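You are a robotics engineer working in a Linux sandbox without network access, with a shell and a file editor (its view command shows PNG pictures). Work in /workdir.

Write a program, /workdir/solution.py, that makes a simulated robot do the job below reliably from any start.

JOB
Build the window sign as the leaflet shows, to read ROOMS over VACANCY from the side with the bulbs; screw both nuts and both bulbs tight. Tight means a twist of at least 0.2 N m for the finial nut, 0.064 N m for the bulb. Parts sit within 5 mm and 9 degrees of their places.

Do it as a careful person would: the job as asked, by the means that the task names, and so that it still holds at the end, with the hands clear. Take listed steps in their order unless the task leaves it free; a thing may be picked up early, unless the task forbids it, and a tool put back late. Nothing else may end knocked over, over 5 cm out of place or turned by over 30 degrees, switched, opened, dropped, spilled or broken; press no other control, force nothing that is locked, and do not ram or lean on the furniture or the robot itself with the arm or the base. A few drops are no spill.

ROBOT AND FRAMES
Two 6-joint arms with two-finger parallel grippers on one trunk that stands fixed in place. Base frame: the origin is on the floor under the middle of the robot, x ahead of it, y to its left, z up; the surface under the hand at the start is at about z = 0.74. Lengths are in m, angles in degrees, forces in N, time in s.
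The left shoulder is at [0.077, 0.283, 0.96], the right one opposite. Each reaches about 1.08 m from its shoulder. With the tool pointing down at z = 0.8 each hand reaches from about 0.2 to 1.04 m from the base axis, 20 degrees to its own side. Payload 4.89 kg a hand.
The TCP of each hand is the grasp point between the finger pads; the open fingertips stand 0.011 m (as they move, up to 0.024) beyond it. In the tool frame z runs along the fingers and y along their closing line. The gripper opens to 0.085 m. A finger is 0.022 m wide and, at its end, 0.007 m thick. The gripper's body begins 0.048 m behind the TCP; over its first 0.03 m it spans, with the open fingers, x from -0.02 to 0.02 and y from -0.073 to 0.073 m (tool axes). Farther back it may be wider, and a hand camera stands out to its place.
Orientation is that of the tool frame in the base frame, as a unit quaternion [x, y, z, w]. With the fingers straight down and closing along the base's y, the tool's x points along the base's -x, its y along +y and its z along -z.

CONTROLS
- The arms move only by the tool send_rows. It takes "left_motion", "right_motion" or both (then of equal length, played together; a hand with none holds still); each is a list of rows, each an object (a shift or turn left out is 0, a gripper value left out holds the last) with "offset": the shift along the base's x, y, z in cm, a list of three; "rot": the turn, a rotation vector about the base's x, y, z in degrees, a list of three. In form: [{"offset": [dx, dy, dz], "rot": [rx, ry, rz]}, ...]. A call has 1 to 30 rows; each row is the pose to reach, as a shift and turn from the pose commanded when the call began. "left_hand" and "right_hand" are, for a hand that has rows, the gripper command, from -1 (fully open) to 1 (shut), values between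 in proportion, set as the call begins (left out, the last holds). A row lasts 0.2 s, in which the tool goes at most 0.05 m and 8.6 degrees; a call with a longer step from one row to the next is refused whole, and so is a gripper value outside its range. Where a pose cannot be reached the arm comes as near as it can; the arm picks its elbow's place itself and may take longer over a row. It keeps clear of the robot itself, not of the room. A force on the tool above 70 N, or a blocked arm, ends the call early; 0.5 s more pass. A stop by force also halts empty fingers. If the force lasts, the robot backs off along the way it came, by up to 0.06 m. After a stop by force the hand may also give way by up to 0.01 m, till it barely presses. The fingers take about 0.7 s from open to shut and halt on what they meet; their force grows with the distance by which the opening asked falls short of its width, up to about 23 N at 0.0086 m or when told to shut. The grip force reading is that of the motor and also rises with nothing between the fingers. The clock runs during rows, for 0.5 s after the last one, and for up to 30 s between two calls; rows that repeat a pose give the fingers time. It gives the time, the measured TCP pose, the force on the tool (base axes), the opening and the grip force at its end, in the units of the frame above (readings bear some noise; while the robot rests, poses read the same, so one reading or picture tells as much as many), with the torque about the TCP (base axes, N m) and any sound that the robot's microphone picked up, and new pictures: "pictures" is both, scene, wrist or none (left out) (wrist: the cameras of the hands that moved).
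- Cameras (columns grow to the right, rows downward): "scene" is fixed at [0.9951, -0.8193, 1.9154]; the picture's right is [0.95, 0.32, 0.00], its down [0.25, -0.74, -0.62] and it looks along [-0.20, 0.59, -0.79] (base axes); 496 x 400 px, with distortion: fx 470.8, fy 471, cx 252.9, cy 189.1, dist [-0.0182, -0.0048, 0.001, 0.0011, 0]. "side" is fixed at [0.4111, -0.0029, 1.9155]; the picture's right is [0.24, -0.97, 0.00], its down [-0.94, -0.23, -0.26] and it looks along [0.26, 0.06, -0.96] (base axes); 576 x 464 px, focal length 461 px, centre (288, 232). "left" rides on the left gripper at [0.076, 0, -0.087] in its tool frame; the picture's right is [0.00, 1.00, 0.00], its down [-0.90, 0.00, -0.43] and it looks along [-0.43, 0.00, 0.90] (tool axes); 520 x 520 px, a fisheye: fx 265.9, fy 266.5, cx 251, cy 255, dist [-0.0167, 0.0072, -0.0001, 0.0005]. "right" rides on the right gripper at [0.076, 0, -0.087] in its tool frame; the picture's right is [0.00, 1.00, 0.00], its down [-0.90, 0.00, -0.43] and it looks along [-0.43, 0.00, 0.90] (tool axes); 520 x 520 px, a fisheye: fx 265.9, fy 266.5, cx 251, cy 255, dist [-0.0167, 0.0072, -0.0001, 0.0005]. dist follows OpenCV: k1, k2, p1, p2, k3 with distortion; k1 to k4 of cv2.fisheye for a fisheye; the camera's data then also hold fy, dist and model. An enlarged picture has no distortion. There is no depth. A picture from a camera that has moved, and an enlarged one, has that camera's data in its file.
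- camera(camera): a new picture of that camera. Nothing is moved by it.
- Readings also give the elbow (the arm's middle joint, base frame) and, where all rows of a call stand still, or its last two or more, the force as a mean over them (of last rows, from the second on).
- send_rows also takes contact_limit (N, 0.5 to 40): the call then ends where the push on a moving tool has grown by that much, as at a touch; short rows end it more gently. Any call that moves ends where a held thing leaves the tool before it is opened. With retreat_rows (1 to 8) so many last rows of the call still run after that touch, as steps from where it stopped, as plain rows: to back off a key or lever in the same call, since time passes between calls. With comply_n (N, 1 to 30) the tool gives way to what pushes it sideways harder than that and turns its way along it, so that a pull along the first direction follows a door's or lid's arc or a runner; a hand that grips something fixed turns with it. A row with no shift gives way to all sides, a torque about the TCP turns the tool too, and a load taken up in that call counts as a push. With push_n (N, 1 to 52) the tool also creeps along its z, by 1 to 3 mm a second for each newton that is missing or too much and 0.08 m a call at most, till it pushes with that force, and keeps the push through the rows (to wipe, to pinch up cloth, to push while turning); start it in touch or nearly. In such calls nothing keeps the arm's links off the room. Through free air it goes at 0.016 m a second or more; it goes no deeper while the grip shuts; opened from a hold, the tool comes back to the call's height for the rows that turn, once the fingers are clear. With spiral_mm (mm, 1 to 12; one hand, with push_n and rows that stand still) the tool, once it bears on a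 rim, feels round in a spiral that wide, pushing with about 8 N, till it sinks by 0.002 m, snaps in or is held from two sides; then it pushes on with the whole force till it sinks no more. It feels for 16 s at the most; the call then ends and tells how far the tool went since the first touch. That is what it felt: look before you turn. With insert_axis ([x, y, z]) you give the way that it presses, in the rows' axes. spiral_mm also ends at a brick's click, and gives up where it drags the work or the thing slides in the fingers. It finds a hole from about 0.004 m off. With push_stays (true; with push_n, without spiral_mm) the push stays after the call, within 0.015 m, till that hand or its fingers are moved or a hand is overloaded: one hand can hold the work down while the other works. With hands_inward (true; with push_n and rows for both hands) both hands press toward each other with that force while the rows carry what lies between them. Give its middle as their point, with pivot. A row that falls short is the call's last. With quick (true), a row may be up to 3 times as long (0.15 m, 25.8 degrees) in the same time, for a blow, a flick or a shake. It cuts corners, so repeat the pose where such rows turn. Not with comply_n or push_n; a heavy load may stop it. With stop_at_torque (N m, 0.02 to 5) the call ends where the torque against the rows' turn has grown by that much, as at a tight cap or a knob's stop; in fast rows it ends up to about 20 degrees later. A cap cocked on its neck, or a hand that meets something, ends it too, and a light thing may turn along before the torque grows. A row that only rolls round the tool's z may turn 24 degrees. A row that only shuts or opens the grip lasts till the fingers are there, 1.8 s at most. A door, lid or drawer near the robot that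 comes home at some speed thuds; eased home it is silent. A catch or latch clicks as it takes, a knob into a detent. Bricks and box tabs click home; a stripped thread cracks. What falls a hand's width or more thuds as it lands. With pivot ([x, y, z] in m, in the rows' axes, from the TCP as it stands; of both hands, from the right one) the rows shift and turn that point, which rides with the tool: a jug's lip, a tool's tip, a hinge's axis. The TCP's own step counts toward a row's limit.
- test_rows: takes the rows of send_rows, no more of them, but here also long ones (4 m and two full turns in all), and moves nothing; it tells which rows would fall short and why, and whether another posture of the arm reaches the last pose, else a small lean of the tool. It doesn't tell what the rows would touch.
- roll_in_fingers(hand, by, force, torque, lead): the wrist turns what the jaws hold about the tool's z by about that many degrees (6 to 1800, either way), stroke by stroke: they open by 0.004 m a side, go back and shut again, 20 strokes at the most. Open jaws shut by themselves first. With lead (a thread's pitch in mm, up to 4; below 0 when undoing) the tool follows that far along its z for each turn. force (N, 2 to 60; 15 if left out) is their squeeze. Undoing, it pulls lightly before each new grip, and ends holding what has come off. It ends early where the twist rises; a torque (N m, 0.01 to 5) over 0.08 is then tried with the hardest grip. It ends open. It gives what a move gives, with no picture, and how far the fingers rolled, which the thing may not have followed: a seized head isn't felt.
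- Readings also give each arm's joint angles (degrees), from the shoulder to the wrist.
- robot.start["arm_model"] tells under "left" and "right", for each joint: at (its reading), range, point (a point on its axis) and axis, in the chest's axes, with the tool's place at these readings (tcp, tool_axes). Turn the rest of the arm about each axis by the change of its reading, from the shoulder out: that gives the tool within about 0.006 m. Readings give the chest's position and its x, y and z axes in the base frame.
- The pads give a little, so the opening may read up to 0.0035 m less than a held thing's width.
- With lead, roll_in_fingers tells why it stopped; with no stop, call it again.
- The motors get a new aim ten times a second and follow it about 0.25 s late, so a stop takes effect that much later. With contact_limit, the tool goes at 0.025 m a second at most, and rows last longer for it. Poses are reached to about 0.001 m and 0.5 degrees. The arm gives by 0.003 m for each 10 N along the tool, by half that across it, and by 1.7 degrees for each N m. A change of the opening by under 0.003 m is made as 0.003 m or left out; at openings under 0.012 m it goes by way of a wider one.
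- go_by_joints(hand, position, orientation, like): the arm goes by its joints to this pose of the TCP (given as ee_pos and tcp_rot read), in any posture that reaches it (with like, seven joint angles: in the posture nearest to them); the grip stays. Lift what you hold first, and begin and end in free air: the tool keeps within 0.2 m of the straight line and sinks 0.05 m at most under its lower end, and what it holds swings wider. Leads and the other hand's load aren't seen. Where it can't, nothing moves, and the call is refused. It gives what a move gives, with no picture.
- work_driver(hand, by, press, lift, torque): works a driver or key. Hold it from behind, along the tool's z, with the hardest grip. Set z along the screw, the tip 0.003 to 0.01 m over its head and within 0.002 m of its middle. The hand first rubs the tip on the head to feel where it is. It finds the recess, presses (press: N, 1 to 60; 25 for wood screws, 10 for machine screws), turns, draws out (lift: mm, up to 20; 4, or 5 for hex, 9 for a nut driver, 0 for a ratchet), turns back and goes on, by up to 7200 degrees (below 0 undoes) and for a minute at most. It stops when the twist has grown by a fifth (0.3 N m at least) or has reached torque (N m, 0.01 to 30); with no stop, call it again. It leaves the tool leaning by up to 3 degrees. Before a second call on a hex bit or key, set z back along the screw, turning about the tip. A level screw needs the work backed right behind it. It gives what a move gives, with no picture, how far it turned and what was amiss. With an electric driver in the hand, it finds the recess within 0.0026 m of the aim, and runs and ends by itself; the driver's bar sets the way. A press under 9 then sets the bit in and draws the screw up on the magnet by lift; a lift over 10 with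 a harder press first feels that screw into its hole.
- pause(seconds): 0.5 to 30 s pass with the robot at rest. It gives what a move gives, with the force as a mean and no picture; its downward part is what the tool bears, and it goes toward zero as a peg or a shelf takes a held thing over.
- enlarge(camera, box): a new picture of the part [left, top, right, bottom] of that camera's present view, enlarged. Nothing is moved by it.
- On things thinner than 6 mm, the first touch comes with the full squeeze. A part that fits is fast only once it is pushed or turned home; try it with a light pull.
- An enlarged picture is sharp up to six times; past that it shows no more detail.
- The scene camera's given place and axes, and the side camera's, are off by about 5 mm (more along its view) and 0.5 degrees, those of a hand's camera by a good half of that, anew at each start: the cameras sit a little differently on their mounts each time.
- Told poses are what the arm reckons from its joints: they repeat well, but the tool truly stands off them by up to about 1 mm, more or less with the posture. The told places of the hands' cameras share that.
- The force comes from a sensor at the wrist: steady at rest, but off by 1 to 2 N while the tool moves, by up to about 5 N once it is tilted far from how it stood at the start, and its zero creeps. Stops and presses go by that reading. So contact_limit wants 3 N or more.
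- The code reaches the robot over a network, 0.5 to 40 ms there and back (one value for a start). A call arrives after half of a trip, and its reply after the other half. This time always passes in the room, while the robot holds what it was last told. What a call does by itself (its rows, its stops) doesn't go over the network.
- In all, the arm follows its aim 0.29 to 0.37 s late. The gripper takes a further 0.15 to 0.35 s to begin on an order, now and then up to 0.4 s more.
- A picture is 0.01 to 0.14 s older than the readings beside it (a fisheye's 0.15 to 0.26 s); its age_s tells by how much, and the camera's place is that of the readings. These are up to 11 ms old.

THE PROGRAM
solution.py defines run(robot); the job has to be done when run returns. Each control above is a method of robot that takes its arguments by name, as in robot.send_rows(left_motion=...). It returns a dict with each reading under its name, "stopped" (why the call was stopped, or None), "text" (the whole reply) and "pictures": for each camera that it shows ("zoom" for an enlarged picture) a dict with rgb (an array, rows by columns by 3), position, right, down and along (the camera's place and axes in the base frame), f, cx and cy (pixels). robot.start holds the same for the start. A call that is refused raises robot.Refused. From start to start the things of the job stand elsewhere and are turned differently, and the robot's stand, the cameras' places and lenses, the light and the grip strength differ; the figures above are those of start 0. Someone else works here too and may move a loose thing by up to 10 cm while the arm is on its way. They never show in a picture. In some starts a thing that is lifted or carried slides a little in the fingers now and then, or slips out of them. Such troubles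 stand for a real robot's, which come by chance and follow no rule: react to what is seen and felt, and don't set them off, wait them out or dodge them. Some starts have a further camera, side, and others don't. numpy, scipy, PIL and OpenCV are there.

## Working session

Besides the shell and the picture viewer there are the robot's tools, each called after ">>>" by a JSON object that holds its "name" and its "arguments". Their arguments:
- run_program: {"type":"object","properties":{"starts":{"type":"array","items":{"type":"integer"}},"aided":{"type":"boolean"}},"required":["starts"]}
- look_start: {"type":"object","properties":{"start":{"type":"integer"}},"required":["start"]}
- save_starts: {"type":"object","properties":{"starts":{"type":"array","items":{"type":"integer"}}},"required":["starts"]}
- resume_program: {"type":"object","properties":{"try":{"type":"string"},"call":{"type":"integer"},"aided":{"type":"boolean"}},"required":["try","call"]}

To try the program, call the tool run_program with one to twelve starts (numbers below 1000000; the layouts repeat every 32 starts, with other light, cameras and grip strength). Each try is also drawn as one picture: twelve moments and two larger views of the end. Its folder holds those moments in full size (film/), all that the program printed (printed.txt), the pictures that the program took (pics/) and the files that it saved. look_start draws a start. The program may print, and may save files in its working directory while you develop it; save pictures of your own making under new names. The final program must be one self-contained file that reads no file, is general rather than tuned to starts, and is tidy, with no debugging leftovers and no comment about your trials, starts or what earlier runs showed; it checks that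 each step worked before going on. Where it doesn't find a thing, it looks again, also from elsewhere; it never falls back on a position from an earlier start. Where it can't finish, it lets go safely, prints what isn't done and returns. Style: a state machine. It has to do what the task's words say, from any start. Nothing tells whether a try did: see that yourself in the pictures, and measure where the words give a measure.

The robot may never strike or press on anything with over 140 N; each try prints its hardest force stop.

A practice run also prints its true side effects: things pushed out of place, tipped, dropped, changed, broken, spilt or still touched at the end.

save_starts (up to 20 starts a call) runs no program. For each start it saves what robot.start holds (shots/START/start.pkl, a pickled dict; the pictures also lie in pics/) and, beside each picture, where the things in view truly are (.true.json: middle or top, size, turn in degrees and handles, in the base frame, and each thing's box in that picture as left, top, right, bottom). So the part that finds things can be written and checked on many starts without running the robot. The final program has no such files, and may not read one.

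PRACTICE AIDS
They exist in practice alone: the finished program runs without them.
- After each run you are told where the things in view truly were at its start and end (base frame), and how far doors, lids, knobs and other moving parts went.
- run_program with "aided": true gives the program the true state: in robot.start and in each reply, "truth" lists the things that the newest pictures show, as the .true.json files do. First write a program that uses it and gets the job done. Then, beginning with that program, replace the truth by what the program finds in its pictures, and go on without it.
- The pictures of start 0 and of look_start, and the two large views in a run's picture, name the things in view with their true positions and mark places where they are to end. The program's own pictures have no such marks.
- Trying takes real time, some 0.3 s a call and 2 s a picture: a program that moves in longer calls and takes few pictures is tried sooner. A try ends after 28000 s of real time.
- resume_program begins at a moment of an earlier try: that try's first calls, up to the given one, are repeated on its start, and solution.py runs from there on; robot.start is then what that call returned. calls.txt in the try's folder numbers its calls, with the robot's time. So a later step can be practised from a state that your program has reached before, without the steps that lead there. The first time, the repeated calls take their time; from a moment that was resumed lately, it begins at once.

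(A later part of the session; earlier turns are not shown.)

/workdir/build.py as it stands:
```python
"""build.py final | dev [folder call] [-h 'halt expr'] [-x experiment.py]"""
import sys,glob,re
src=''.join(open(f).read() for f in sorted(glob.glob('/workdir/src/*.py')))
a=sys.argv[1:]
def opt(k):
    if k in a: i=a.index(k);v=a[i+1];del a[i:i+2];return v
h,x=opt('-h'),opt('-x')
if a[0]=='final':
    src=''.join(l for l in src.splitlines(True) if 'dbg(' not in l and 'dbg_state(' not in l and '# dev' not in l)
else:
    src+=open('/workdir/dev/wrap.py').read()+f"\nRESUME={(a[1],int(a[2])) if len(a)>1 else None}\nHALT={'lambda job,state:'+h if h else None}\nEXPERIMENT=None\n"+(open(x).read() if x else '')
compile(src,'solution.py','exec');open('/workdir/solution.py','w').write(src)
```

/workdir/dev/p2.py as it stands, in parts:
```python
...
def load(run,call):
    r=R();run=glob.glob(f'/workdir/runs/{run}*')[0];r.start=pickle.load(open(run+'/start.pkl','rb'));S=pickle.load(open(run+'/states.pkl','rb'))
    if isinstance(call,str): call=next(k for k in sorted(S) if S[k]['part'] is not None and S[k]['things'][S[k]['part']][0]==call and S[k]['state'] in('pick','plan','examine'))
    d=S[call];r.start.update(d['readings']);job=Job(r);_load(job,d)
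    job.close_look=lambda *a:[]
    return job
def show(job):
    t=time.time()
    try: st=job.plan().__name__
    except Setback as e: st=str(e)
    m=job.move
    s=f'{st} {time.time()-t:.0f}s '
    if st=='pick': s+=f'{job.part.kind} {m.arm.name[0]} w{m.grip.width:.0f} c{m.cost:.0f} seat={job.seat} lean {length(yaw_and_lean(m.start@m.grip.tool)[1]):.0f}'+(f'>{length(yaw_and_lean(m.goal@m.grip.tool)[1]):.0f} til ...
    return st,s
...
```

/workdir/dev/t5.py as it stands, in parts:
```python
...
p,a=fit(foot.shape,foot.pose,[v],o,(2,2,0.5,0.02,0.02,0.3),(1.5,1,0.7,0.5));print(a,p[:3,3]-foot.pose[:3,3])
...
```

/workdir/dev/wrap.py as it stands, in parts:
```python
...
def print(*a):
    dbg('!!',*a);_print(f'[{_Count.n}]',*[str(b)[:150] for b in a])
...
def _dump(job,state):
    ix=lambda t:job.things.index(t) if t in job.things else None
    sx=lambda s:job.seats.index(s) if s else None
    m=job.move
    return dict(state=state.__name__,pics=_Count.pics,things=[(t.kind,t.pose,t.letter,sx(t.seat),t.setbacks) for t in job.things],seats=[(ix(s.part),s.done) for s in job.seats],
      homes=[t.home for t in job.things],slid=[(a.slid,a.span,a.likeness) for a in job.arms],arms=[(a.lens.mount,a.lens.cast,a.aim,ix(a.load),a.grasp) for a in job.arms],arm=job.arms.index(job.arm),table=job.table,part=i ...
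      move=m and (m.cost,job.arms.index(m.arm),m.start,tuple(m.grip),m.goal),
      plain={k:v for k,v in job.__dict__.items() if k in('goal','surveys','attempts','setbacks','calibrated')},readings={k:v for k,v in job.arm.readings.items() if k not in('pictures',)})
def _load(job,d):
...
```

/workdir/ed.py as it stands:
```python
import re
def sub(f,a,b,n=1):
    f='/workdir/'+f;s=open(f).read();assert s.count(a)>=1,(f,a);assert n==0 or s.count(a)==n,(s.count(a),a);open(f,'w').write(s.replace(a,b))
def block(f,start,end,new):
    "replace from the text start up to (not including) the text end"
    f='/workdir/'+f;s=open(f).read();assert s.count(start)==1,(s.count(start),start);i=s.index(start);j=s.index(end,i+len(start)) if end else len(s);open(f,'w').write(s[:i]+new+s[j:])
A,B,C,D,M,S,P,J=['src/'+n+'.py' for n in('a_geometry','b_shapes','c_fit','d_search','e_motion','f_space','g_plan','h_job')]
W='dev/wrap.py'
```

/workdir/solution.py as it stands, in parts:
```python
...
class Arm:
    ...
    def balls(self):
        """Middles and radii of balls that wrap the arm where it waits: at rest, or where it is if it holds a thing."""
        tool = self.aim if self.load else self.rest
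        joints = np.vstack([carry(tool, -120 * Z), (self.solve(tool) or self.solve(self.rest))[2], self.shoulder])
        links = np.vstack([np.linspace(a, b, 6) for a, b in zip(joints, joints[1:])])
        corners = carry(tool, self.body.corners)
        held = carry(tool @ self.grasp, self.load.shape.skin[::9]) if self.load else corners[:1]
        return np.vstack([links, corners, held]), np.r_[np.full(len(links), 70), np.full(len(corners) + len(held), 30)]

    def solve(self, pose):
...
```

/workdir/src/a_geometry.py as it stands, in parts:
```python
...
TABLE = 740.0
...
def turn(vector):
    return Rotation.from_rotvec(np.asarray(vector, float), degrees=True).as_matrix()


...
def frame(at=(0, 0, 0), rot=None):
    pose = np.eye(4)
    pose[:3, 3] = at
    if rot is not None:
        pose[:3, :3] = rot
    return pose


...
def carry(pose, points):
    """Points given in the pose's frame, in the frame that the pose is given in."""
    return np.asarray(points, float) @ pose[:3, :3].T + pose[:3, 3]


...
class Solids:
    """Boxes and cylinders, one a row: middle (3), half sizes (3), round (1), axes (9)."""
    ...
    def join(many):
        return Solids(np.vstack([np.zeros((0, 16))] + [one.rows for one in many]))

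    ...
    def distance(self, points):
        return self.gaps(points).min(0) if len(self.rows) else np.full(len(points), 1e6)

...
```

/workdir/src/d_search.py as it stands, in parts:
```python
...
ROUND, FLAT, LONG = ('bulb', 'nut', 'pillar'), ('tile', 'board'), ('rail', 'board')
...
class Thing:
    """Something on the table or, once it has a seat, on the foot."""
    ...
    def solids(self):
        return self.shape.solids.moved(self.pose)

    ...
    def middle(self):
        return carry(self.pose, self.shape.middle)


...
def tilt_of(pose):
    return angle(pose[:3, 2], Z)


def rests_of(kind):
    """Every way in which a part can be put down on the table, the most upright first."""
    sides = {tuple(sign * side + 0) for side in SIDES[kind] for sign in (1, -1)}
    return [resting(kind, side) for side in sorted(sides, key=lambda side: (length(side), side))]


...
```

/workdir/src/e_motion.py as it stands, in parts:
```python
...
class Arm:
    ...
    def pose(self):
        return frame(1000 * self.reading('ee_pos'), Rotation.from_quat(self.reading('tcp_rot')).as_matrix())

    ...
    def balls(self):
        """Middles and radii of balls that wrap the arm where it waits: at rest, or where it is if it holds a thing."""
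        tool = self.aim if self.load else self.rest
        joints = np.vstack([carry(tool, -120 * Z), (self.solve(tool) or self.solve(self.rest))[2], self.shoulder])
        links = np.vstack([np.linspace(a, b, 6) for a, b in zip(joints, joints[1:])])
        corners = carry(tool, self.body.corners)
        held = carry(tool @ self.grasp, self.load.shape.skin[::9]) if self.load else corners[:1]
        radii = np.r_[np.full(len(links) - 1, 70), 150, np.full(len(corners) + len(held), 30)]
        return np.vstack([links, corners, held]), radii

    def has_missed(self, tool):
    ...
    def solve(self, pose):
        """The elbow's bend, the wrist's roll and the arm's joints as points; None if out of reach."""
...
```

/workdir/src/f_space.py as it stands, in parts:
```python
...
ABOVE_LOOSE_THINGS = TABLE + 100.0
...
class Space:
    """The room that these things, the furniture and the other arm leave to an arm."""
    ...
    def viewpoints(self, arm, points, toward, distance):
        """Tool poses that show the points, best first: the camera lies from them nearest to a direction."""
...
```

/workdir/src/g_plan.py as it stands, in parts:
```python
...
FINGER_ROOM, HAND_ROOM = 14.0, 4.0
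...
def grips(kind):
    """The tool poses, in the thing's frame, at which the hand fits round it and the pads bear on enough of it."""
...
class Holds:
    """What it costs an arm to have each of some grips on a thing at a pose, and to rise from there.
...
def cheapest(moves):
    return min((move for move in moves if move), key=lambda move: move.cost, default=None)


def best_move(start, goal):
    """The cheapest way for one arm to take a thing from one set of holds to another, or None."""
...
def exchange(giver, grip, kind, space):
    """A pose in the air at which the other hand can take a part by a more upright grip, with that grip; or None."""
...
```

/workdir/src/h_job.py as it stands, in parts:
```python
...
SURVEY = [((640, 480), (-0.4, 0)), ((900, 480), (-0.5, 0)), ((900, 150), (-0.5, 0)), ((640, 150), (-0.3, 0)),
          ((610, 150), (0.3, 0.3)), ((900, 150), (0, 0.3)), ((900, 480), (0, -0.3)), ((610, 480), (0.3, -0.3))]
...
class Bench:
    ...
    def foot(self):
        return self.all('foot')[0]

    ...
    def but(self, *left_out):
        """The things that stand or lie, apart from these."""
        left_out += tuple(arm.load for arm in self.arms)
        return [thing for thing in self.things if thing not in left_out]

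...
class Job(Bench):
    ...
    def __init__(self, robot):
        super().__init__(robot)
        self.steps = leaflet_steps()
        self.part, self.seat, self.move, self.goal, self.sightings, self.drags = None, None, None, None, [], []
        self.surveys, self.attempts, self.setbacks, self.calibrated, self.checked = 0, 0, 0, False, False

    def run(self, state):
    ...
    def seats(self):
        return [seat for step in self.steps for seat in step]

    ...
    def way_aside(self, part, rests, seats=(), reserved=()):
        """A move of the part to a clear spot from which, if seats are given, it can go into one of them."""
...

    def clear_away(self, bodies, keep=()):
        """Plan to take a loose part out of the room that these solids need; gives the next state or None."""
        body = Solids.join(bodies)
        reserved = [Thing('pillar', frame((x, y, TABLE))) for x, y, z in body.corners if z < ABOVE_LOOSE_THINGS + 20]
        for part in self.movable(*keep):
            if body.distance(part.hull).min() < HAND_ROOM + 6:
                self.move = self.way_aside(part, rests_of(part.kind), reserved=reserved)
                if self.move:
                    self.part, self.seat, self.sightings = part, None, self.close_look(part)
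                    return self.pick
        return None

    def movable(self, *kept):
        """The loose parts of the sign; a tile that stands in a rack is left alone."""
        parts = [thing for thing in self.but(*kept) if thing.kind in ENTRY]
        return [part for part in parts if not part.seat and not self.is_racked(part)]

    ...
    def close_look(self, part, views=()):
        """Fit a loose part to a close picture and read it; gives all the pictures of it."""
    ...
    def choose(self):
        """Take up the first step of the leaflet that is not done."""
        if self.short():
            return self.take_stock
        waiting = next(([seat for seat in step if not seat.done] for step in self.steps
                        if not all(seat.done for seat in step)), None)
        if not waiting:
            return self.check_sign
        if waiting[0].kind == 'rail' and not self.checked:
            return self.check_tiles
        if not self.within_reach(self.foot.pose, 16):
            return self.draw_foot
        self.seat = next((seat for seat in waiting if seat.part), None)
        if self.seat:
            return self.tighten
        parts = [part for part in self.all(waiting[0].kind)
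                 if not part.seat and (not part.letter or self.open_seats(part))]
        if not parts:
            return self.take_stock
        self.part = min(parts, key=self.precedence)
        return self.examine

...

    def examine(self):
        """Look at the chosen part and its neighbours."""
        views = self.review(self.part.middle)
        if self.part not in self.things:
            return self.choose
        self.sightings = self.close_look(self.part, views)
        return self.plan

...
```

```bash
cd /workdir/dev; cat > t11.py <<'EOF'
from p2 import *
import multiprocessing as mp
job=load('045_start18',64);a=job.arms[1];print(a.shoulder,a.solve(a.rest)[2].round())
runs=[os.path.basename(r) for p in('037','038','042') for r in sorted(glob.glob(f'/workdir/runs/{p}_*'))]
def one(run):
    S=pickle.load(open(f'/workdir/runs/{run}/states.pkl','rb'));k=min(k for k in S if S[k]['state']=='examine');job=load(run,k);out=[];t0=time.time()
    fixed=job.but(*job.movable())
    for part in job.movable():
        if part.kind in LONG or job.foot.solids.distance(part.hull).min()>150: continue
        last=max(i for i,s in enumerate(job.seats) if s.kind==part.kind)
        sign=[Thing(s.kind,job.foot.pose@s.pose) for s in job.seats[:last+1]]
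        c=[cheapest(best_move(*[Holds(arm,part.kind,part.pose,grips(part.kind),Space(fixed+e))]*2) for arm in job.arms) for e in([],sign)]
        c=[round(m.cost) if m else 999 for m in c]
        if c[1]>c[0]+3 or c[0]>60: out.append((part.kind,part.middle[:2].round().tolist(),c))
    return run,round(time.time()-t0),out
if __name__=='__main__':
    with mp.Pool(2) as p:
        for r in p.map(one,runs,1):
            if r[2] or r[1]>3: print(*r)
EOF
python t11.py
```

```text
[  60.  -419.9  959.9] [[ 400. -560. 1342.]
 [ 328. -491. 1342.]
 [ 235. -588. 1342.]
 [ -48. -317. 1358.]]
037_start192 5 [('nut', [873.0, -75.0], [1, 6])]
037_start195 3 [('tile', [962.0, 67.0], [61, 61])]
037_start199 4 [('tile', [921.0, -38.0], [31, 74]), ('nut', [929.0, -197.0], [5, 11])]
038_start202 2 [('tile', [800.0, 122.0], [3, 32])]
038_start205 4 []
042_start17 1 [('tile', [1036.0, 331.0], [67, 67])]
042_start18 1 [('tile', [913.0, 91.0], [82, 82])]
042_start20 3 [('pillar', [985.0, -102.0], [30, 40]), ('bulb', [845.0, -335.0], [102, 102])]
042_start23 2 [('tile', [794.0, 101.0], [4, 26])]
042_start24 2 [('nut', [930.0, -50.0], [21, 95])]
```

```bash
cd /workdir && python - <<'EOF'
from ed import *
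sub(M,"""        joints = np.vstack([carry(tool, -120 * Z), (self.solve(tool) or self.solve(self.rest))[2], self.shoulder])
""","""        wrist, inner, forearm_end, elbow = (self.solve(tool) or self.solve(self.rest))[2]
        upper_arm = np.array([elbow, self.shoulder]) + inner - forearm_end
        joints = np.vstack([carry(tool, -120 * Z), wrist, inner, forearm_end, elbow, upper_arm, self.shoulder])
""")
sub(M,"""        radii = np.r_[np.full(len(links) - 1, 70), 150, np.full(len(corners) + len(held), 30)]
        return np.vstack([links, corners, held]), radii
""","""        return np.vstack([links, corners, held]), np.r_[np.full(len(links), 70), np.full(len(corners) + len(held), 30)]
""")
block(J,"    def clear_away(","    def movable(",'''    def put_aside(self, part, reserved):
        """Plan to take a loose part to a spot that is clear of these things too; tells whether there is a way."""
        move = self.way_aside(part, rests_of(part.kind), reserved=reserved)
        if move:
            self.part, self.seat, self.move = part, None, move
            self.sightings = self.close_look(part)
        return bool(move)

    def clear_away(self, bodies, keep=()):
        """Plan to take a loose part out of the room that these solids need; gives the next state or None."""
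        body = Solids.join(bodies)
        reserved = [Thing('pillar', frame((x, y, TABLE))) for x, y, z in body.corners if z < ABOVE_LOOSE_THINGS + 20]
        for part in self.movable(*keep):
            if body.distance(part.hull).min() < HAND_ROOM + 6 and self.put_aside(part, reserved):
                return self.pick
        return None

    def hindrance(self, part, things):
        """What it costs to lift a part from among the fixed things and these, and to put it back."""
        space = Space(self.but(*self.movable()) + things)
        taking = (Holds(arm, part.kind, part.pose, grips(part.kind), space) for arm in self.arms)
        move = cheapest(best_move(holds, holds) for holds in taking)
        return move.cost if move else np.inf

''')
sub(J,"""            return self.draw_foot
        self.seat = next(""","""            return self.draw_foot
        if not self.roomy:
            return self.make_room
        self.seat = next(""")
sub(J,"""    def examine(self):
""",'''    def make_room(self):
        """Take those parts into the open that the growing sign would hem in before their turn."""
        sign = []
        for step in self.steps:
            sign += [Thing(seat.kind, self.foot.pose @ seat.pose) for seat in step]
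            for part in self.movable():
                if (part.kind == step[0].kind in ('tile', 'pillar', 'nut') and not part.moves and part.setbacks < 3
                        and self.foot.solids.distance(part.hull).min() < 150
                        and self.hindrance(part, sign) > self.hindrance(part, []) + 35 and self.put_aside(part, sign)):
                    return self.pick
        self.roomy = True
        return self.choose

    def examine(self):
''')
sub(J,"""        self.surveys, self.attempts, self.setbacks, self.calibrated, self.checked = 0, 0, 0, False, False
""","""        self.surveys, self.attempts, self.setbacks = 0, 0, 0
        self.calibrated, self.roomy, self.checked = False, False, False
""")
sub(W,"'setbacks','calibrated')","'setbacks','calibrated','roomy')")
EOF
cd dev; cat > t11.py <<'EOF'
from p2 import *
import multiprocessing as mp
job=load('045_start18',64);print(show(job)[1])
runs=[os.path.basename(r) for p in('037','038','042') for r in sorted(glob.glob(f'/workdir/runs/{p}_*'))]
def one(run):
    S=pickle.load(open(f'/workdir/runs/{run}/states.pkl','rb'));k=min(k for k in S if S[k]['state']=='examine');job=load(run,k);t0=time.time()
    st=job.make_room().__name__;m=job.move
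    sp=job.space();miss=0
    for arm in job.arms:
        for turned in (0,70):
            for (x,y),toward in SURVEY[::2]:
                miss+=not sp.viewpoints(arm,np.array([[x,y*arm.side,TABLE]]),turn(turned*Z)@np.r_[toward,1]*(1,arm.side,1),450)
    return run,round(time.time()-t0),miss,st=='pick' and (job.part.kind,job.part.middle.round(),m.arm.name,round(m.cost),m.goal[:3,3].round(),round(tilt_of(m.goal)))
if __name__=='__main__':
    with mp.Pool(2) as p:
        for r in p.map(one,runs,1):
            if r[2] or r[3]: print(*r)
EOF
python t11.py; sed -n 1,12p t5.py 2>/dev/null | head -3; python - <<'EOF'
from p2 import *
job=load('042_start25',726)
for kind in LONG:
    for arm in job.arms:
        arm.load=None
    n=[sum(bool(exchange(arm,g,kind,Space([]))) for g in grips(kind)[::25]) for arm in job.arms];print(kind,n,len(grips(kind)[::25]))
EOF
```

```text
pick 0s bulb l w25 c57 seat=left bulb lean 33>60 tilt>0
037_start199 3 0 ('tile', array([921., -38., 772.]), 'left', 30, array([ 695., -120.,  740.]), 0)
042_start24 4 0 ('nut', array([930., -50., 754.]), 'right', 18, array([ 701., -285.,  740.]), 0)
from p2 import *
job=load('036_start169',589);v=zooms('036_start169',job,204,204)[0];foot=job.foot
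S=pickle.load(open(glob.glob('/workdir/runs/036_start169')[0]+'/states.pkl','rb'));j2=load('036_start169',594);arm=j2.arm
rail [22, 22] 29
board [16, 16] 24
```

```bash
cd /workdir && python build.py dev && wc -l solution.py && ls runs | tail -5
```

```text
2629 solution.py
045_start50
045_start51
045_start56
045_start57
046_start18
```

>>> {"name": "run_program", "arguments": {"starts": [88,231,82,224,226,229,83,85]}}

```text
start 88: the program ran to its end; ended at 2979 s after 1260 calls; force stops 0; side effects: none; picture: runs/047_start88/film.png
truly, at the start (base frame, m): sign foot middle [0.818, 0.01, 0.803], turned -90.0 degrees; letter v tile middle [0.89, 0.312, 0.772], turned 133.0 degrees; letter a tile middle [0.594, 0.301, 0.772], turned -76.0 degrees; letter c tile middle [0.717, 0.424, 0.747], turned 174.0 degrees; letter a tile middle [0.952, 0.231, 0.772], turned -31.0 degrees; letter n tile middle [0.702, 0.222, 0.772], turned -170.0 degrees; letter c tile middle [0.583, 0.411, 0.772], turned 79.0 degrees; letter y tile middle [0.585, 0.176, 0.772], turned -12.0 degrees; top rail middle [0.636, -0.065, 0.75], turned 88.0 degrees; rooms board middle [0.805, -0.379, 0.786], turned -81.0 degrees; pillar middle [1.036, -0.274, 0.773], turned -114.0 degrees; pillar middle [0.716, -0.069, 0.773], turned -34.0 degrees; finial nut middle [0.929, -0.05, 0.754], turned -177.0 degrees; bulb middle [0.63, -0.326, 0.752], turned -9.0 degrees; finial nut middle [0.762, -0.232, 0.754], turned 36.0 degrees; bulb middle [0.68, -0.473, 0.752], turned 49.0 degrees
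truly, at the end (base frame, m): sign foot middle [0.817, 0.01, 0.803], turned -90.0 degrees; letter v tile middle [0.837, 0.145, 0.8], turned -90.0 degrees; letter a tile middle [0.836, 0.009, 0.8], turned -90.0 degrees; letter c tile middle [0.837, -0.08, 0.8], turned -90.0 degrees; letter a tile middle [0.836, 0.099, 0.8], turned -90.0 degrees; letter n tile middle [0.837, -0.035, 0.8], turned -90.0 degrees; letter c tile middle [0.836, 0.054, 0.8], turned -90.0 degrees; letter y tile middle [0.836, -0.125, 0.8], turned -90.0 degrees; top rail middle [0.837, 0.01, 0.844], turned 90.0 degrees; rooms board middle [0.836, 0.01, 0.883], turned -90.0 degrees; pillar middle [0.837, -0.172, 0.801], turned -39.0 degrees; pillar middle [0.837, 0.191, 0.801], turned -85.0 degrees; finial nut middle [0.837, -0.172, 0.868], turned 161.0 degrees; bulb middle [0.786, 0.192, 0.794], turned 160.0 degrees; finial nut middle [0.838, 0.192, 0.868], turned -48.0 degrees; bulb middle [0.785, -0.172, 0.794], turned 117.0 degrees
[81] set_down: stopped in row 8 (right hand): the held thing left the tool; the commanded pose is now the measured one
[125] pick: stopped in row 3 (left hand): the held thing left the tool; the commanded pose is now the measured one
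[553] pick: the tile is not where it was
[610] approach: stopped in row 5 (left hand): the held thing left the tool; the commanded pose is now the measured one
[939] check_tiles: the tile Y does not sit any more
[1260] The sign is built.
real 2208 calls 1260 pics 372

start 231: the program ran to its end; ended at 2036 s after 786 calls; force stops 0; side effects: none; picture: runs/047_start231/film.png
truly, at the start (base frame, m): sign foot middle [0.822, -0.061, 0.803], turned -90.0 degrees; letter v tile middle [0.922, -0.039, 0.772], turned -52.0 degrees; letter a tile middle [0.942, 0.147, 0.772], turned 92.0 degrees; letter c tile middle [0.941, 0.255, 0.772], turned -2.0 degrees; letter a tile middle [1.018, 0.216, 0.772], turned 127.0 degrees; letter n tile middle [0.581, 0.276, 0.772], turned 34.0 degrees; letter c tile middle [0.705, 0.142, 0.772], turned 23.0 degrees; letter y tile middle [0.606, 0.458, 0.772], turned 104.0 degrees; top rail middle [0.609, -0.094, 0.75], turned -92.0 degrees; rooms board middle [0.839, -0.411, 0.786], turned -76.0 degrees; pillar middle [0.942, -0.327, 0.773], turned -117.0 degrees; pillar middle [0.937, -0.256, 0.773], turned -82.0 degrees; finial nut middle [0.71, -0.028, 0.754], turned -149.0 degrees; bulb middle [0.685, -0.506, 0.752], turned -173.0 degrees; finial nut middle [0.93, -0.197, 0.754], turned 18.0 degrees; bulb middle [0.674, -0.231, 0.752], turned -170.0 degrees
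truly, at the end (base frame, m): sign foot middle [0.821, -0.062, 0.803], turned -90.0 degrees; letter v tile middle [0.841, 0.073, 0.8], turned -90.0 degrees; letter a tile middle [0.841, 0.028, 0.8], turned -90.0 degrees; letter c tile middle [0.841, -0.017, 0.8], turned -90.0 degrees; letter a tile middle [0.841, -0.062, 0.8], turned -90.0 degrees; letter n tile middle [0.84, -0.107, 0.8], turned -90.0 degrees; letter c tile middle [0.84, -0.152, 0.8], turned -90.0 degrees; letter y tile middle [0.84, -0.197, 0.8], turned -91.0 degrees; top rail middle [0.841, -0.061, 0.844], turned -90.0 degrees; rooms board middle [0.841, -0.061, 0.883], turned -90.0 degrees; pillar middle [0.842, 0.12, 0.801], turned -121.0 degrees; pillar middle [0.841, -0.244, 0.801], turned -1.0 degrees; finial nut middle [0.841, -0.244, 0.868], turned 162.0 degrees; bulb middle [0.79, 0.121, 0.794], turned -125.0 degrees; finial nut middle [0.842, 0.12, 0.868], turned -68.0 degrees; bulb middle [0.789, -0.243, 0.794], turned 118.0 degrees
[786] The sign is built.
real 1541 calls 786 pics 219

start 82: the program ran to its end; ended at 1763 s after 707 calls; force stops 0; side effects: none; picture: runs/047_start82/film.png
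truly, at the start (base frame, m): sign foot middle [0.776, 0.065, 0.803], turned -86.0 degrees; letter v tile middle [0.842, 0.356, 0.772], turned -93.0 degrees; letter a tile middle [0.894, 0.573, 0.772], turned 76.0 degrees; letter c tile middle [0.852, 0.499, 0.772], turned -54.0 degrees; letter a tile middle [0.665, 0.354, 0.772], turned -96.0 degrees; letter n tile middle [0.51, 0.5, 0.772], turned -110.0 degrees; letter c tile middle [0.488, 0.343, 0.772], turned 41.0 degrees; letter y tile middle [0.653, 0.436, 0.772], turned 143.0 degrees; top rail middle [0.603, 0.034, 0.75], turned 75.0 degrees; rooms board middle [0.894, -0.272, 0.786], turned -81.0 degrees; pillar middle [0.738, -0.233, 0.773], turned -7.0 degrees; pillar middle [0.51, -0.436, 0.773], turned -135.0 degrees; finial nut middle [0.536, -0.218, 0.754], turned 153.0 degrees; bulb middle [0.484, -0.282, 0.752], turned 135.0 degrees; finial nut middle [0.614, -0.253, 0.754], turned 70.0 degrees; bulb middle [0.73, -0.288, 0.752], turned 109.0 degrees
truly, at the end (base frame, m): sign foot middle [0.775, 0.065, 0.803], turned -86.0 degrees; letter v tile middle [0.784, 0.201, 0.8], turned -86.0 degrees; letter a tile middle [0.787, 0.156, 0.8], turned -86.0 degrees; letter c tile middle [0.79, 0.111, 0.8], turned -86.0 degrees; letter a tile middle [0.794, 0.067, 0.8], turned -86.0 degrees; letter n tile middle [0.797, 0.022, 0.8], turned -86.0 degrees; letter c tile middle [0.8, -0.023, 0.8], turned -86.0 degrees; letter y tile middle [0.804, -0.068, 0.8], turned -86.0 degrees; top rail middle [0.794, 0.066, 0.844], turned 94.0 degrees; rooms board middle [0.794, 0.066, 0.883], turned -86.0 degrees; pillar middle [0.781, 0.248, 0.801], turned 175.0 degrees; pillar middle [0.807, -0.115, 0.801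], turned -27.0 degrees; finial nut middle [0.808, -0.115, 0.868], turned 141.0 degrees; bulb middle [0.73, 0.244, 0.794], turned -62.0 degrees; finial nut middle [0.782, 0.248, 0.868], turned 92.0 degrees; bulb middle [0.756, -0.119, 0.794], turned 123.0 degrees
[707] The sign is built.
real 1416 calls 707 pics 207

start 224: the program ran to its end; ended at 2092 s after 842 calls; force stops 0; side effects: none; picture: runs/047_start224/film.png
truly, at the start (base frame, m): sign foot middle [0.77, 0.009, 0.803], turned -91.0 degrees; letter v tile middle [0.889, 0.152, 0.772], turned -180.0 degrees; letter a tile middle [0.652, 0.193, 0.772], turned -178.0 degrees; letter c tile middle [0.547, 0.409, 0.772], turned -43.0 degrees; letter a tile middle [0.898, 0.071, 0.772], turned 47.0 degrees; letter n tile middle [0.694, 0.534, 0.772], turned 112.0 degrees; letter c tile middle [0.691, 0.332, 0.772], turned 15.0 degrees; letter y tile middle [0.893, 0.348, 0.772], turned 38.0 degrees; top rail middle [0.531, -0.043, 0.75], turned -86.0 degrees; rooms board middle [0.846, -0.365, 0.786], turned -71.0 degrees; pillar middle [0.892, 0.019, 0.773], turned -93.0 degrees; pillar middle [0.676, 0.075, 0.773], turned -4.0 degrees; finial nut middle [0.873, -0.076, 0.754], turned 146.0 degrees; bulb middle [0.637, -0.055, 0.752], turned 144.0 degrees; finial nut middle [0.929, -0.144, 0.754], turned 90.0 degrees; bulb middle [0.648, -0.243, 0.752], turned -174.0 degrees
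truly, at the end (base frame, m): sign foot middle [0.77, 0.009, 0.803], turned -91.0 degrees; letter v tile middle [0.793, 0.143, 0.8], turned -91.0 degrees; letter a tile middle [0.789, 0.008, 0.8], turned -91.0 degrees; letter c tile middle [0.787, -0.081, 0.8], turned -91.0 degrees; letter a tile middle [0.791, 0.098, 0.8], turned -92.0 degrees; letter n tile middle [0.788, -0.037, 0.8], turned -92.0 degrees; letter c tile middle [0.791, 0.054, 0.8], turned -91.0 degrees; letter y tile middle [0.786, -0.126, 0.8], turned -92.0 degrees; top rail middle [0.79, 0.008, 0.844], turned 89.0 degrees; rooms board middle [0.79, 0.009, 0.883], turned -91.0 degrees; pillar middle [0.795, 0.19, 0.801], turned -126.0 degrees; pillar middle [0.786, -0.173, 0.801], turned 45.0 degrees; finial nut middle [0.785, -0.174, 0.868], turned -27.0 degrees; bulb middle [0.733, -0.172, 0.794], turned 113.0 degrees; finial nut middle [0.794, 0.19, 0.868], turned 72.0 degrees; bulb middle [0.742, 0.192, 0.794], turned -178.0 degrees
[547] approach: stopped in row 4 (left hand): the held thing left the tool; the commanded pose is now the measured one
[842] The sign is built.
real 1620 calls 842 pics 243

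start 226: the program ran to its end; ended at 2039 s after 750 calls; force stops 0; side effects: none; picture: runs/047_start226/film.png
truly, at the start (base frame, m): sign foot middle [0.66, -0.082, 0.803], turned 88.0 degrees; letter v tile middle [0.661, 0.315, 0.772], turned -165.0 degrees; letter a tile middle [0.766, 0.027, 0.772], turned 108.0 degrees; letter c tile middle [0.835, 0.299, 0.772], turned -176.0 degrees; letter a tile middle [0.87, 0.013, 0.772], turned 160.0 degrees; letter n tile middle [0.498, 0.331, 0.772], turned 7.0 degrees; letter c tile middle [0.499, 0.265, 0.772], turned -70.0 degrees; letter y tile middle [0.778, 0.159, 0.772], turned -1.0 degrees; top rail middle [0.541, -0.051, 0.75], turned -92.0 degrees; rooms board middle [0.814, -0.398, 0.786], turned -97.0 degrees; pillar middle [0.482, -0.26, 0.773], turned 117.0 degrees; pillar middle [0.598, -0.325, 0.773], turned -147.0 degrees; finial nut middle [0.478, -0.069, 0.754], turned 41.0 degrees; bulb middle [0.479, -0.425, 0.752], turned -136.0 degrees; finial nut middle [0.885, -0.127, 0.754], turned 71.0 degrees; bulb middle [0.54, -0.364, 0.752], turned 8.0 degrees
truly, at the end (base frame, m): sign foot middle [0.659, -0.082, 0.803], turned 88.0 degrees; letter v tile middle [0.635, -0.217, 0.8], turned 88.0 degrees; letter a tile middle [0.637, -0.172, 0.8], turned 88.0 degrees; letter c tile middle [0.643, 0.008, 0.8], turned 88.0 degrees; letter a tile middle [0.64, -0.082, 0.8], turned 88.0 degrees; letter n tile middle [0.642, -0.037, 0.8], turned 88.0 degrees; letter c tile middle [0.639, -0.127, 0.8], turned 88.0 degrees; letter y tile middle [0.645, 0.053, 0.8], turned 88.0 degrees; top rail middle [0.639, -0.081, 0.844], turned -92.0 degrees; rooms board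 middle [0.638, -0.08, 0.883], turned 88.0 degrees; pillar middle [0.646, 0.101, 0.801], turned -166.0 degrees; pillar middle [0.633, -0.263, 0.801], turned -68.0 degrees; finial nut middle [0.646, 0.1, 0.868], turned 35.0 degrees; bulb middle [0.698, 0.098, 0.794], turned -45.0 degrees; finial nut middle [0.633, -0.264, 0.868], turned 59.0 degrees; bulb middle [0.685, -0.265, 0.794], turned 88.0 degrees
[750] The sign is built.
real 1529 calls 750 pics 214

start 229: the program ran to its end; ended at 1900 s after 775 calls; force stops 0; side effects: none; picture: runs/047_start229/film.png
truly, at the start (base frame, m): sign foot middle [0.768, 0.06, 0.803], turned -90.0 degrees; letter v tile middle [0.603, 0.257, 0.772], turned -87.0 degrees; letter a tile middle [0.639, 0.135, 0.772], turned -105.0 degrees; letter c tile middle [0.534, 0.414, 0.772], turned 137.0 degrees; letter a tile middle [0.918, 0.157, 0.772], turned -102.0 degrees; letter n tile middle [0.684, 0.538, 0.772], turned 158.0 degrees; letter c tile middle [0.868, 0.363, 0.772], turned 124.0 degrees; letter y tile middle [0.918, 0.225, 0.772], turned -180.0 degrees; top rail middle [0.535, -0.026, 0.75], turned 86.0 degrees; rooms board middle [0.881, -0.229, 0.786], turned -98.0 degrees; pillar middle [0.969, -0.347, 0.773], turned 63.0 degrees; pillar middle [0.915, -0.057, 0.773], turned 151.0 degrees; finial nut middle [0.632, -0.182, 0.754], turned 71.0 degrees; bulb middle [0.654, -0.426, 0.752], turned -103.0 degrees; finial nut middle [0.598, -0.445, 0.754], turned 4.0 degrees; bulb middle [0.617, -0.014, 0.752], turned -54.0 degrees
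truly, at the end (base frame, m): sign foot middle [0.767, 0.06, 0.803], turned -90.0 degrees; letter v tile middle [0.786, 0.194, 0.8], turned -90.0 degrees; letter a tile middle [0.787, 0.06, 0.8], turned -90.0 degrees; letter c tile middle [0.787, 0.105, 0.8], turned -90.0 degrees; letter a tile middle [0.786, 0.149, 0.8], turned -90.0 degrees; letter n tile middle [0.786, 0.015, 0.8], turned -90.0 degrees; letter c tile middle [0.787, -0.03, 0.8], turned -90.0 degrees; letter y tile middle [0.788, -0.075, 0.8], turned -90.0 degrees; top rail middle [0.788, 0.059, 0.844], turned 90.0 degrees; rooms board middle [0.788, 0.06, 0.883], turned -90.0 degrees; pillar middle [0.788, 0.242, 0.801], turned 74.0 degrees; pillar middle [0.788, -0.122, 0.801], turned -21.0 degrees; finial nut middle [0.787, 0.242, 0.868], turned 87.0 degrees; bulb middle [0.736, -0.122, 0.794], turned -135.0 degrees; finial nut middle [0.788, -0.122, 0.868], turned -8.0 degrees; bulb middle [0.735, 0.242, 0.794], turned -65.0 degrees
[775] The sign is built.
real 1472 calls 775 pics 219

start 83: the program ran to its end; ended at 1890 s after 745 calls; force stops 0; side effects: none; picture: runs/047_start83/film.png
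truly, at the start (base frame, m): sign foot middle [0.818, -0.14, 0.803], turned -90.0 degrees; letter v tile middle [0.893, 0.353, 0.772], turned -106.0 degrees; letter a tile middle [0.605, -0.122, 0.772], turned 17.0 degrees; letter c tile middle [0.614, 0.15, 0.772], turned -98.0 degrees; letter a tile middle [0.973, 0.214, 0.772], turned -127.0 degrees; letter n tile middle [0.621, -0.066, 0.772], turned 157.0 degrees; letter c tile middle [0.913, -0.182, 0.772], turned 9.0 degrees; letter y tile middle [0.723, 0.115, 0.772], turned -67.0 degrees; top rail middle [0.705, -0.129, 0.75], turned 82.0 degrees; rooms board middle [0.868, -0.485, 0.786], turned -90.0 degrees; pillar middle [0.914, -0.237, 0.773], turned 20.0 degrees; pillar middle [1.033, -0.395, 0.773], turned -78.0 degrees; finial nut middle [0.724, -0.414, 0.754], turned -25.0 degrees; bulb middle [0.767, -0.486, 0.752], turned -56.0 degrees; finial nut middle [0.646, -0.419, 0.754], turned -87.0 degrees; bulb middle [0.66, -0.487, 0.752], turned -70.0 degrees
truly, at the end (base frame, m): sign foot middle [0.818, -0.14, 0.803], turned -90.0 degrees; letter v tile middle [0.837, -0.005, 0.8], turned -90.0 degrees; letter a tile middle [0.837, -0.14, 0.8], turned -90.0 degrees; letter c tile middle [0.837, -0.095, 0.8], turned -90.0 degrees; letter a tile middle [0.837, -0.051, 0.8], turned -90.0 degrees; letter n tile middle [0.837, -0.185, 0.8], turned -90.0 degrees; letter c tile middle [0.837, -0.231, 0.8], turned -90.0 degrees; letter y tile middle [0.837, -0.275, 0.8], turned -90.0 degrees; top rail middle [0.838, -0.141, 0.844], turned 90.0 degrees; rooms board middle [0.838, -0.141, 0.883], turned -90.0 degrees; pillar middle [0.837, -0.322, 0.801], turned 104.0 degrees; pillar middle [0.838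, 0.041, 0.801], turned 4.0 degrees; finial nut middle [0.838, 0.042, 0.868], turned 106.0 degrees; bulb middle [0.785, -0.322, 0.794], turned -71.0 degrees; finial nut middle [0.837, -0.322, 0.868], turned -99.0 degrees; bulb middle [0.786, 0.042, 0.794], turned -137.0 degrees
[745] The sign is built.
real 1421 calls 745 pics 220

start 85: the program ran to its end; ended at 2051 s after 831 calls; force stops 0; side effects: none; picture: runs/047_start85/film.png
truly, at the start (base frame, m): sign foot middle [0.774, -0.047, 0.803], turned -90.0 degrees; letter v tile middle [0.616, 0.486, 0.772], turned -49.0 degrees; letter a tile middle [0.532, 0.186, 0.772], turned -87.0 degrees; letter c tile middle [0.67, 0.169, 0.772], turned -171.0 degrees; letter a tile middle [0.714, 0.313, 0.772], turned -123.0 degrees; letter n tile middle [0.867, 0.193, 0.772], turned -71.0 degrees; letter c tile middle [0.715, 0.406, 0.772], turned 12.0 degrees; letter y tile middle [0.655, -0.102, 0.772], turned -171.0 degrees; top rail middle [0.55, -0.066, 0.75], turned -88.0 degrees; rooms board middle [0.835, -0.413, 0.786], turned -99.0 degrees; pillar middle [0.552, -0.452, 0.773], turned 159.0 degrees; pillar middle [0.879, -0.206, 0.773], turned 16.0 degrees; finial nut middle [0.619, -0.352, 0.754], turned 11.0 degrees; bulb middle [0.721, -0.525, 0.752], turned -139.0 degrees; finial nut middle [0.725, -0.346, 0.754], turned 159.0 degrees; bulb middle [0.633, -0.244, 0.752], turned 132.0 degrees
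truly, at the end (base frame, m): sign foot middle [0.773, -0.047, 0.803], turned -90.0 degrees; letter v tile middle [0.791, 0.088, 0.8], turned -90.0 degrees; letter a tile middle [0.793, 0.043, 0.8], turned -90.0 degrees; letter c tile middle [0.792, -0.001, 0.8], turned -91.0 degrees; letter a tile middle [0.793, -0.047, 0.8], turned -90.0 degrees; letter n tile middle [0.792, -0.092, 0.8], turned -89.0 degrees; letter c tile middle [0.793, -0.137, 0.8], turned -90.0 degrees; letter y tile middle [0.794, -0.181, 0.8], turned -90.0 degrees; top rail middle [0.794, -0.046, 0.844], turned -90.0 degrees; rooms board middle [0.794, -0.046, 0.883], turned -90.0 degrees; pillar middle [0.794, -0.229, 0.801], turned -87.0 degrees; pillar middle [0.792, 0.135, 0.801], turned -36.0 degrees; finial nut middle [0.794, -0.229, 0.868], turned -1.0 degrees; bulb middle [0.741, 0.135, 0.794], turned -126.0 degrees; finial nut middle [0.793, 0.135, 0.868], turned 63.0 degrees; bulb middle [0.742, -0.229, 0.794], turned 114.0 degrees
[831] The sign is built.
real 1612 calls 831 pics 236
```

```bash
cd /workdir && python sm.py 047_start88 | cut -c1-200 | head -70; grep -c . runs/047_start88/printed.txt; grep '^@' runs/047_start88/printed.txt | awk '{printf "%s:%s:%s  ", $1,$5,$6}' | fold -w 200 | head -40
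```

```text
== 047_start88 @1251 p368 t2955 r2194 check_sign board 
   @80 p28 set_down nut | !! set_down: stopped in row 8 (right hand): the held thing left the tool; the commanded pose is now the measured one
   @116 p39 pick bulb | SOUND (heard: thud)
        " | !! pick: stopped in row 3 (left hand): the held thing left the tool; the commanded pose is now the measured one
   @228 p64 insert bulb | lowered 1.56
   @379 p107 pick tile N | regard [3.94 -0.19 7] [0.39 1.96 -0.21] 0.68 0.77 13.50
   @387 p109 deliver tile N | glance [-5.06 -0.04 4.38] [-0.01 6.84 0] 0.96 32.33 8.63
   @436 p128 plan tile | note plan B (left,64.00,90.00) 90.00
   @459 p134 pick tile C | regard [-13.04 0.01 7.7] [0.24 -8.6 -0.29] 0.30 0.90 12.00
   @469 p136 deliver tile C | glance [-3.51 0.22 -1.9] [0 8.6 0] 0.89 31.31 90.05
   @482 p141 insert tile C | regard [6.6 0.05 -3.89] [-0.01 1.1 -0.03] 0.64 0.92 12.00
   @485 p143 deliver tile C | regard [0.06 -0.03 -0.08] [-0.04 0.13 0.08] 0.55 0.55 12.00
        " | glance [-4.58 0.14 4.66] [-0 -2.38 0.01] 0.90 31.41 1.06
        " | regard [-1.01 -0.13 -0.56] [-0 -0 0.01] 0.44 0.44 12.00
   @494 p146 approach tile C | regard [1.39 -0.53 0.87] [-0.02 0.12 -0] 0.41 0.41 12.00
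   @498 p148 insert tile C | regard [-0.47 0.18 -0.42] [0.01 0.11 -0.03] 0.62 0.62 12.00
        " | lowered 9.37
   @510 p151 deliver tile C | regard [0.13 0.08 0.07] [-0.03 0.03 0.05] 0.39 0.39 12.00
        " | glance [1.89 -0.21 2.45] [-0 8.51 -0] 0.86 31.43 8.73
        " | regard [-0.47 -0.34 -0.59] [-0.05 0 0.05] 0.42 0.42 12.00
   @517 p154 set_down tile C | regard [12.77 0.47 -11.16] [-0.02 1.74 0.39] 0.28 0.45 12.00
   @520 p155 deliver tile C | regard [0.08 0.05 -0.08] [-0.01 0.07 0.07] 0.41 0.41 12.00
        " | glance [-14.02 -0.64 13.08] [-0 -1.51 0] 0.75 31.36 90.76
        " | regard [-0.32 -0.94 -0.37] [-0.05 -0 0.03] 0.36 0.36 12.00
   @526 p158 set_down tile C | regard [0.72 -0.37 0.64] [-0.02 -0.2 0.02] 0.28 0.28 12.00
   @537 p160 examine tile C | refit tile [620.78 193.89 759.73] [-3.21 -1.2 -0.32] [-0 0 -0.63] 0.70
   @549 p165 pick tile C | refit tile [617.83 193.05 759.35] [1.19 0.28 0.38] [0.51 -0.17 1.96] 0.59
        " | !! pick: the tile is not where it was
   @609 p185 approach tile A | !! approach: stopped in row 5 (left hand): the held thing left the tool; the commanded pose is now the measured one
   @610 p185 recover tile A | short of tile (([901 189 772],0.41),([896 207 772],0.39),([902 190 778],0.37))
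   @637 p195 plan tile | note plan B (left,40.00,90.00) 90.00
   @646 p197 set_down tile | regard [-0.06 -0.02 2.92] [-0 -0.93 -0.01] 0.78 0.96 40.00
   @662 p202 plan tile | plan left None 120.13 pick (89.86,[30 -0.07 0]) place [710 150 740] (-120.00,[51.96 -30 0]) [0 3.46 36]
   @685 p208 plan tile A | note plan B (left,13.00,90.00) 180.00
   @695 p210 set_down tile A | regard [-4.8 0.08 2.25] [-0.18 -3.35 0.26] 0.61 0.82 13.50
   @698 p211 deliver tile A | glance [0.8 0.44 -0.52] [-0.01 -3.74 -0.01] 0.97 32.19 97.62
   @722 p218 plan tile A | note plan B (left,13.00,90.00) 180.00
   @748 p224 plan tile A | plan left None 114.43 pick (88.86,[29.99 -0.59 0]) place [710 195 740] (90.00,[-60 0 0]) [-3.46 0 18]
   @809 p244 pick tile C | regard [0.32 -0.72 0.17] [-0.07 0.04 -0.05] 0.50 0.50 13.50
   @819 p246 deliver tile C | regard [0.15 -0 -0.11] [-0 -0.13 -0.03] 0.43 0.43 13.50
        " | glance [-1.59 -0.25 -0.62] [-0 0.18 0] 0.59 31.57 90.27
        " | regard [-0.03 -0.74 -0.26] [-0.04 0 -0.03] 0.44 0.44 13.50
   @825 p249 approach tile C | SOUND (heard: thud, thud)
   @830 p251 insert tile C | lowered 8.72
        " | note hidden
   @898 p273 insert pillar | lowered 98.30
        " | lowered 86.90
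   @918 p278 check_tiles pillar | gauge tile Y [-1.39 -0.76 18.63] [-1.43 -1.93 -0.21] 0.47
        " | gauge tile Y [-27.71 1.17 -5.39] [1.39 -28.86 8.07] 0.43
        " | gauge tile Y [0.41 -0.42 9.93] [-2 -1.13 -0.35] 0.35
        " | gauge tile Y [-32.77 -1.31 -0.32] [-0 -25.11 0.26] 0.32
        " | !! check_tiles: the tile Y does not sit any more
   @939 p286 recover tile Y | short of tile (([710 -140 772],0.48),([710 -139 778],0.44),([699 -155 778],0.36))
   @961 p295 plan tile Y | plan right None 108.73 pick (9.85,[-5.13 29.56 0]) place [710 -45 740] (-0.00,[-0 -60 0]) [0 -3.46 36]
   @990 p303 approach tile Y | regard [0.49 -0.14 6.71] [0.31 0.72 0.04] 0.75 0.94 13.50
   @992 p304 deliver tile Y | glance [-0.96 -0.2 0.96] [0 0.29 -0] 0.92 31.49 0.83
   @1026 p318 examine rail | refit rail [635.14 -65.33 749.81] [-3.24 0.88 -0.11] [0 -0 -0.98] 0.99
   @1042 p324 insert rail | lowered 19.18
   @1152 p349 insert nut | lowered 2.02
7
```

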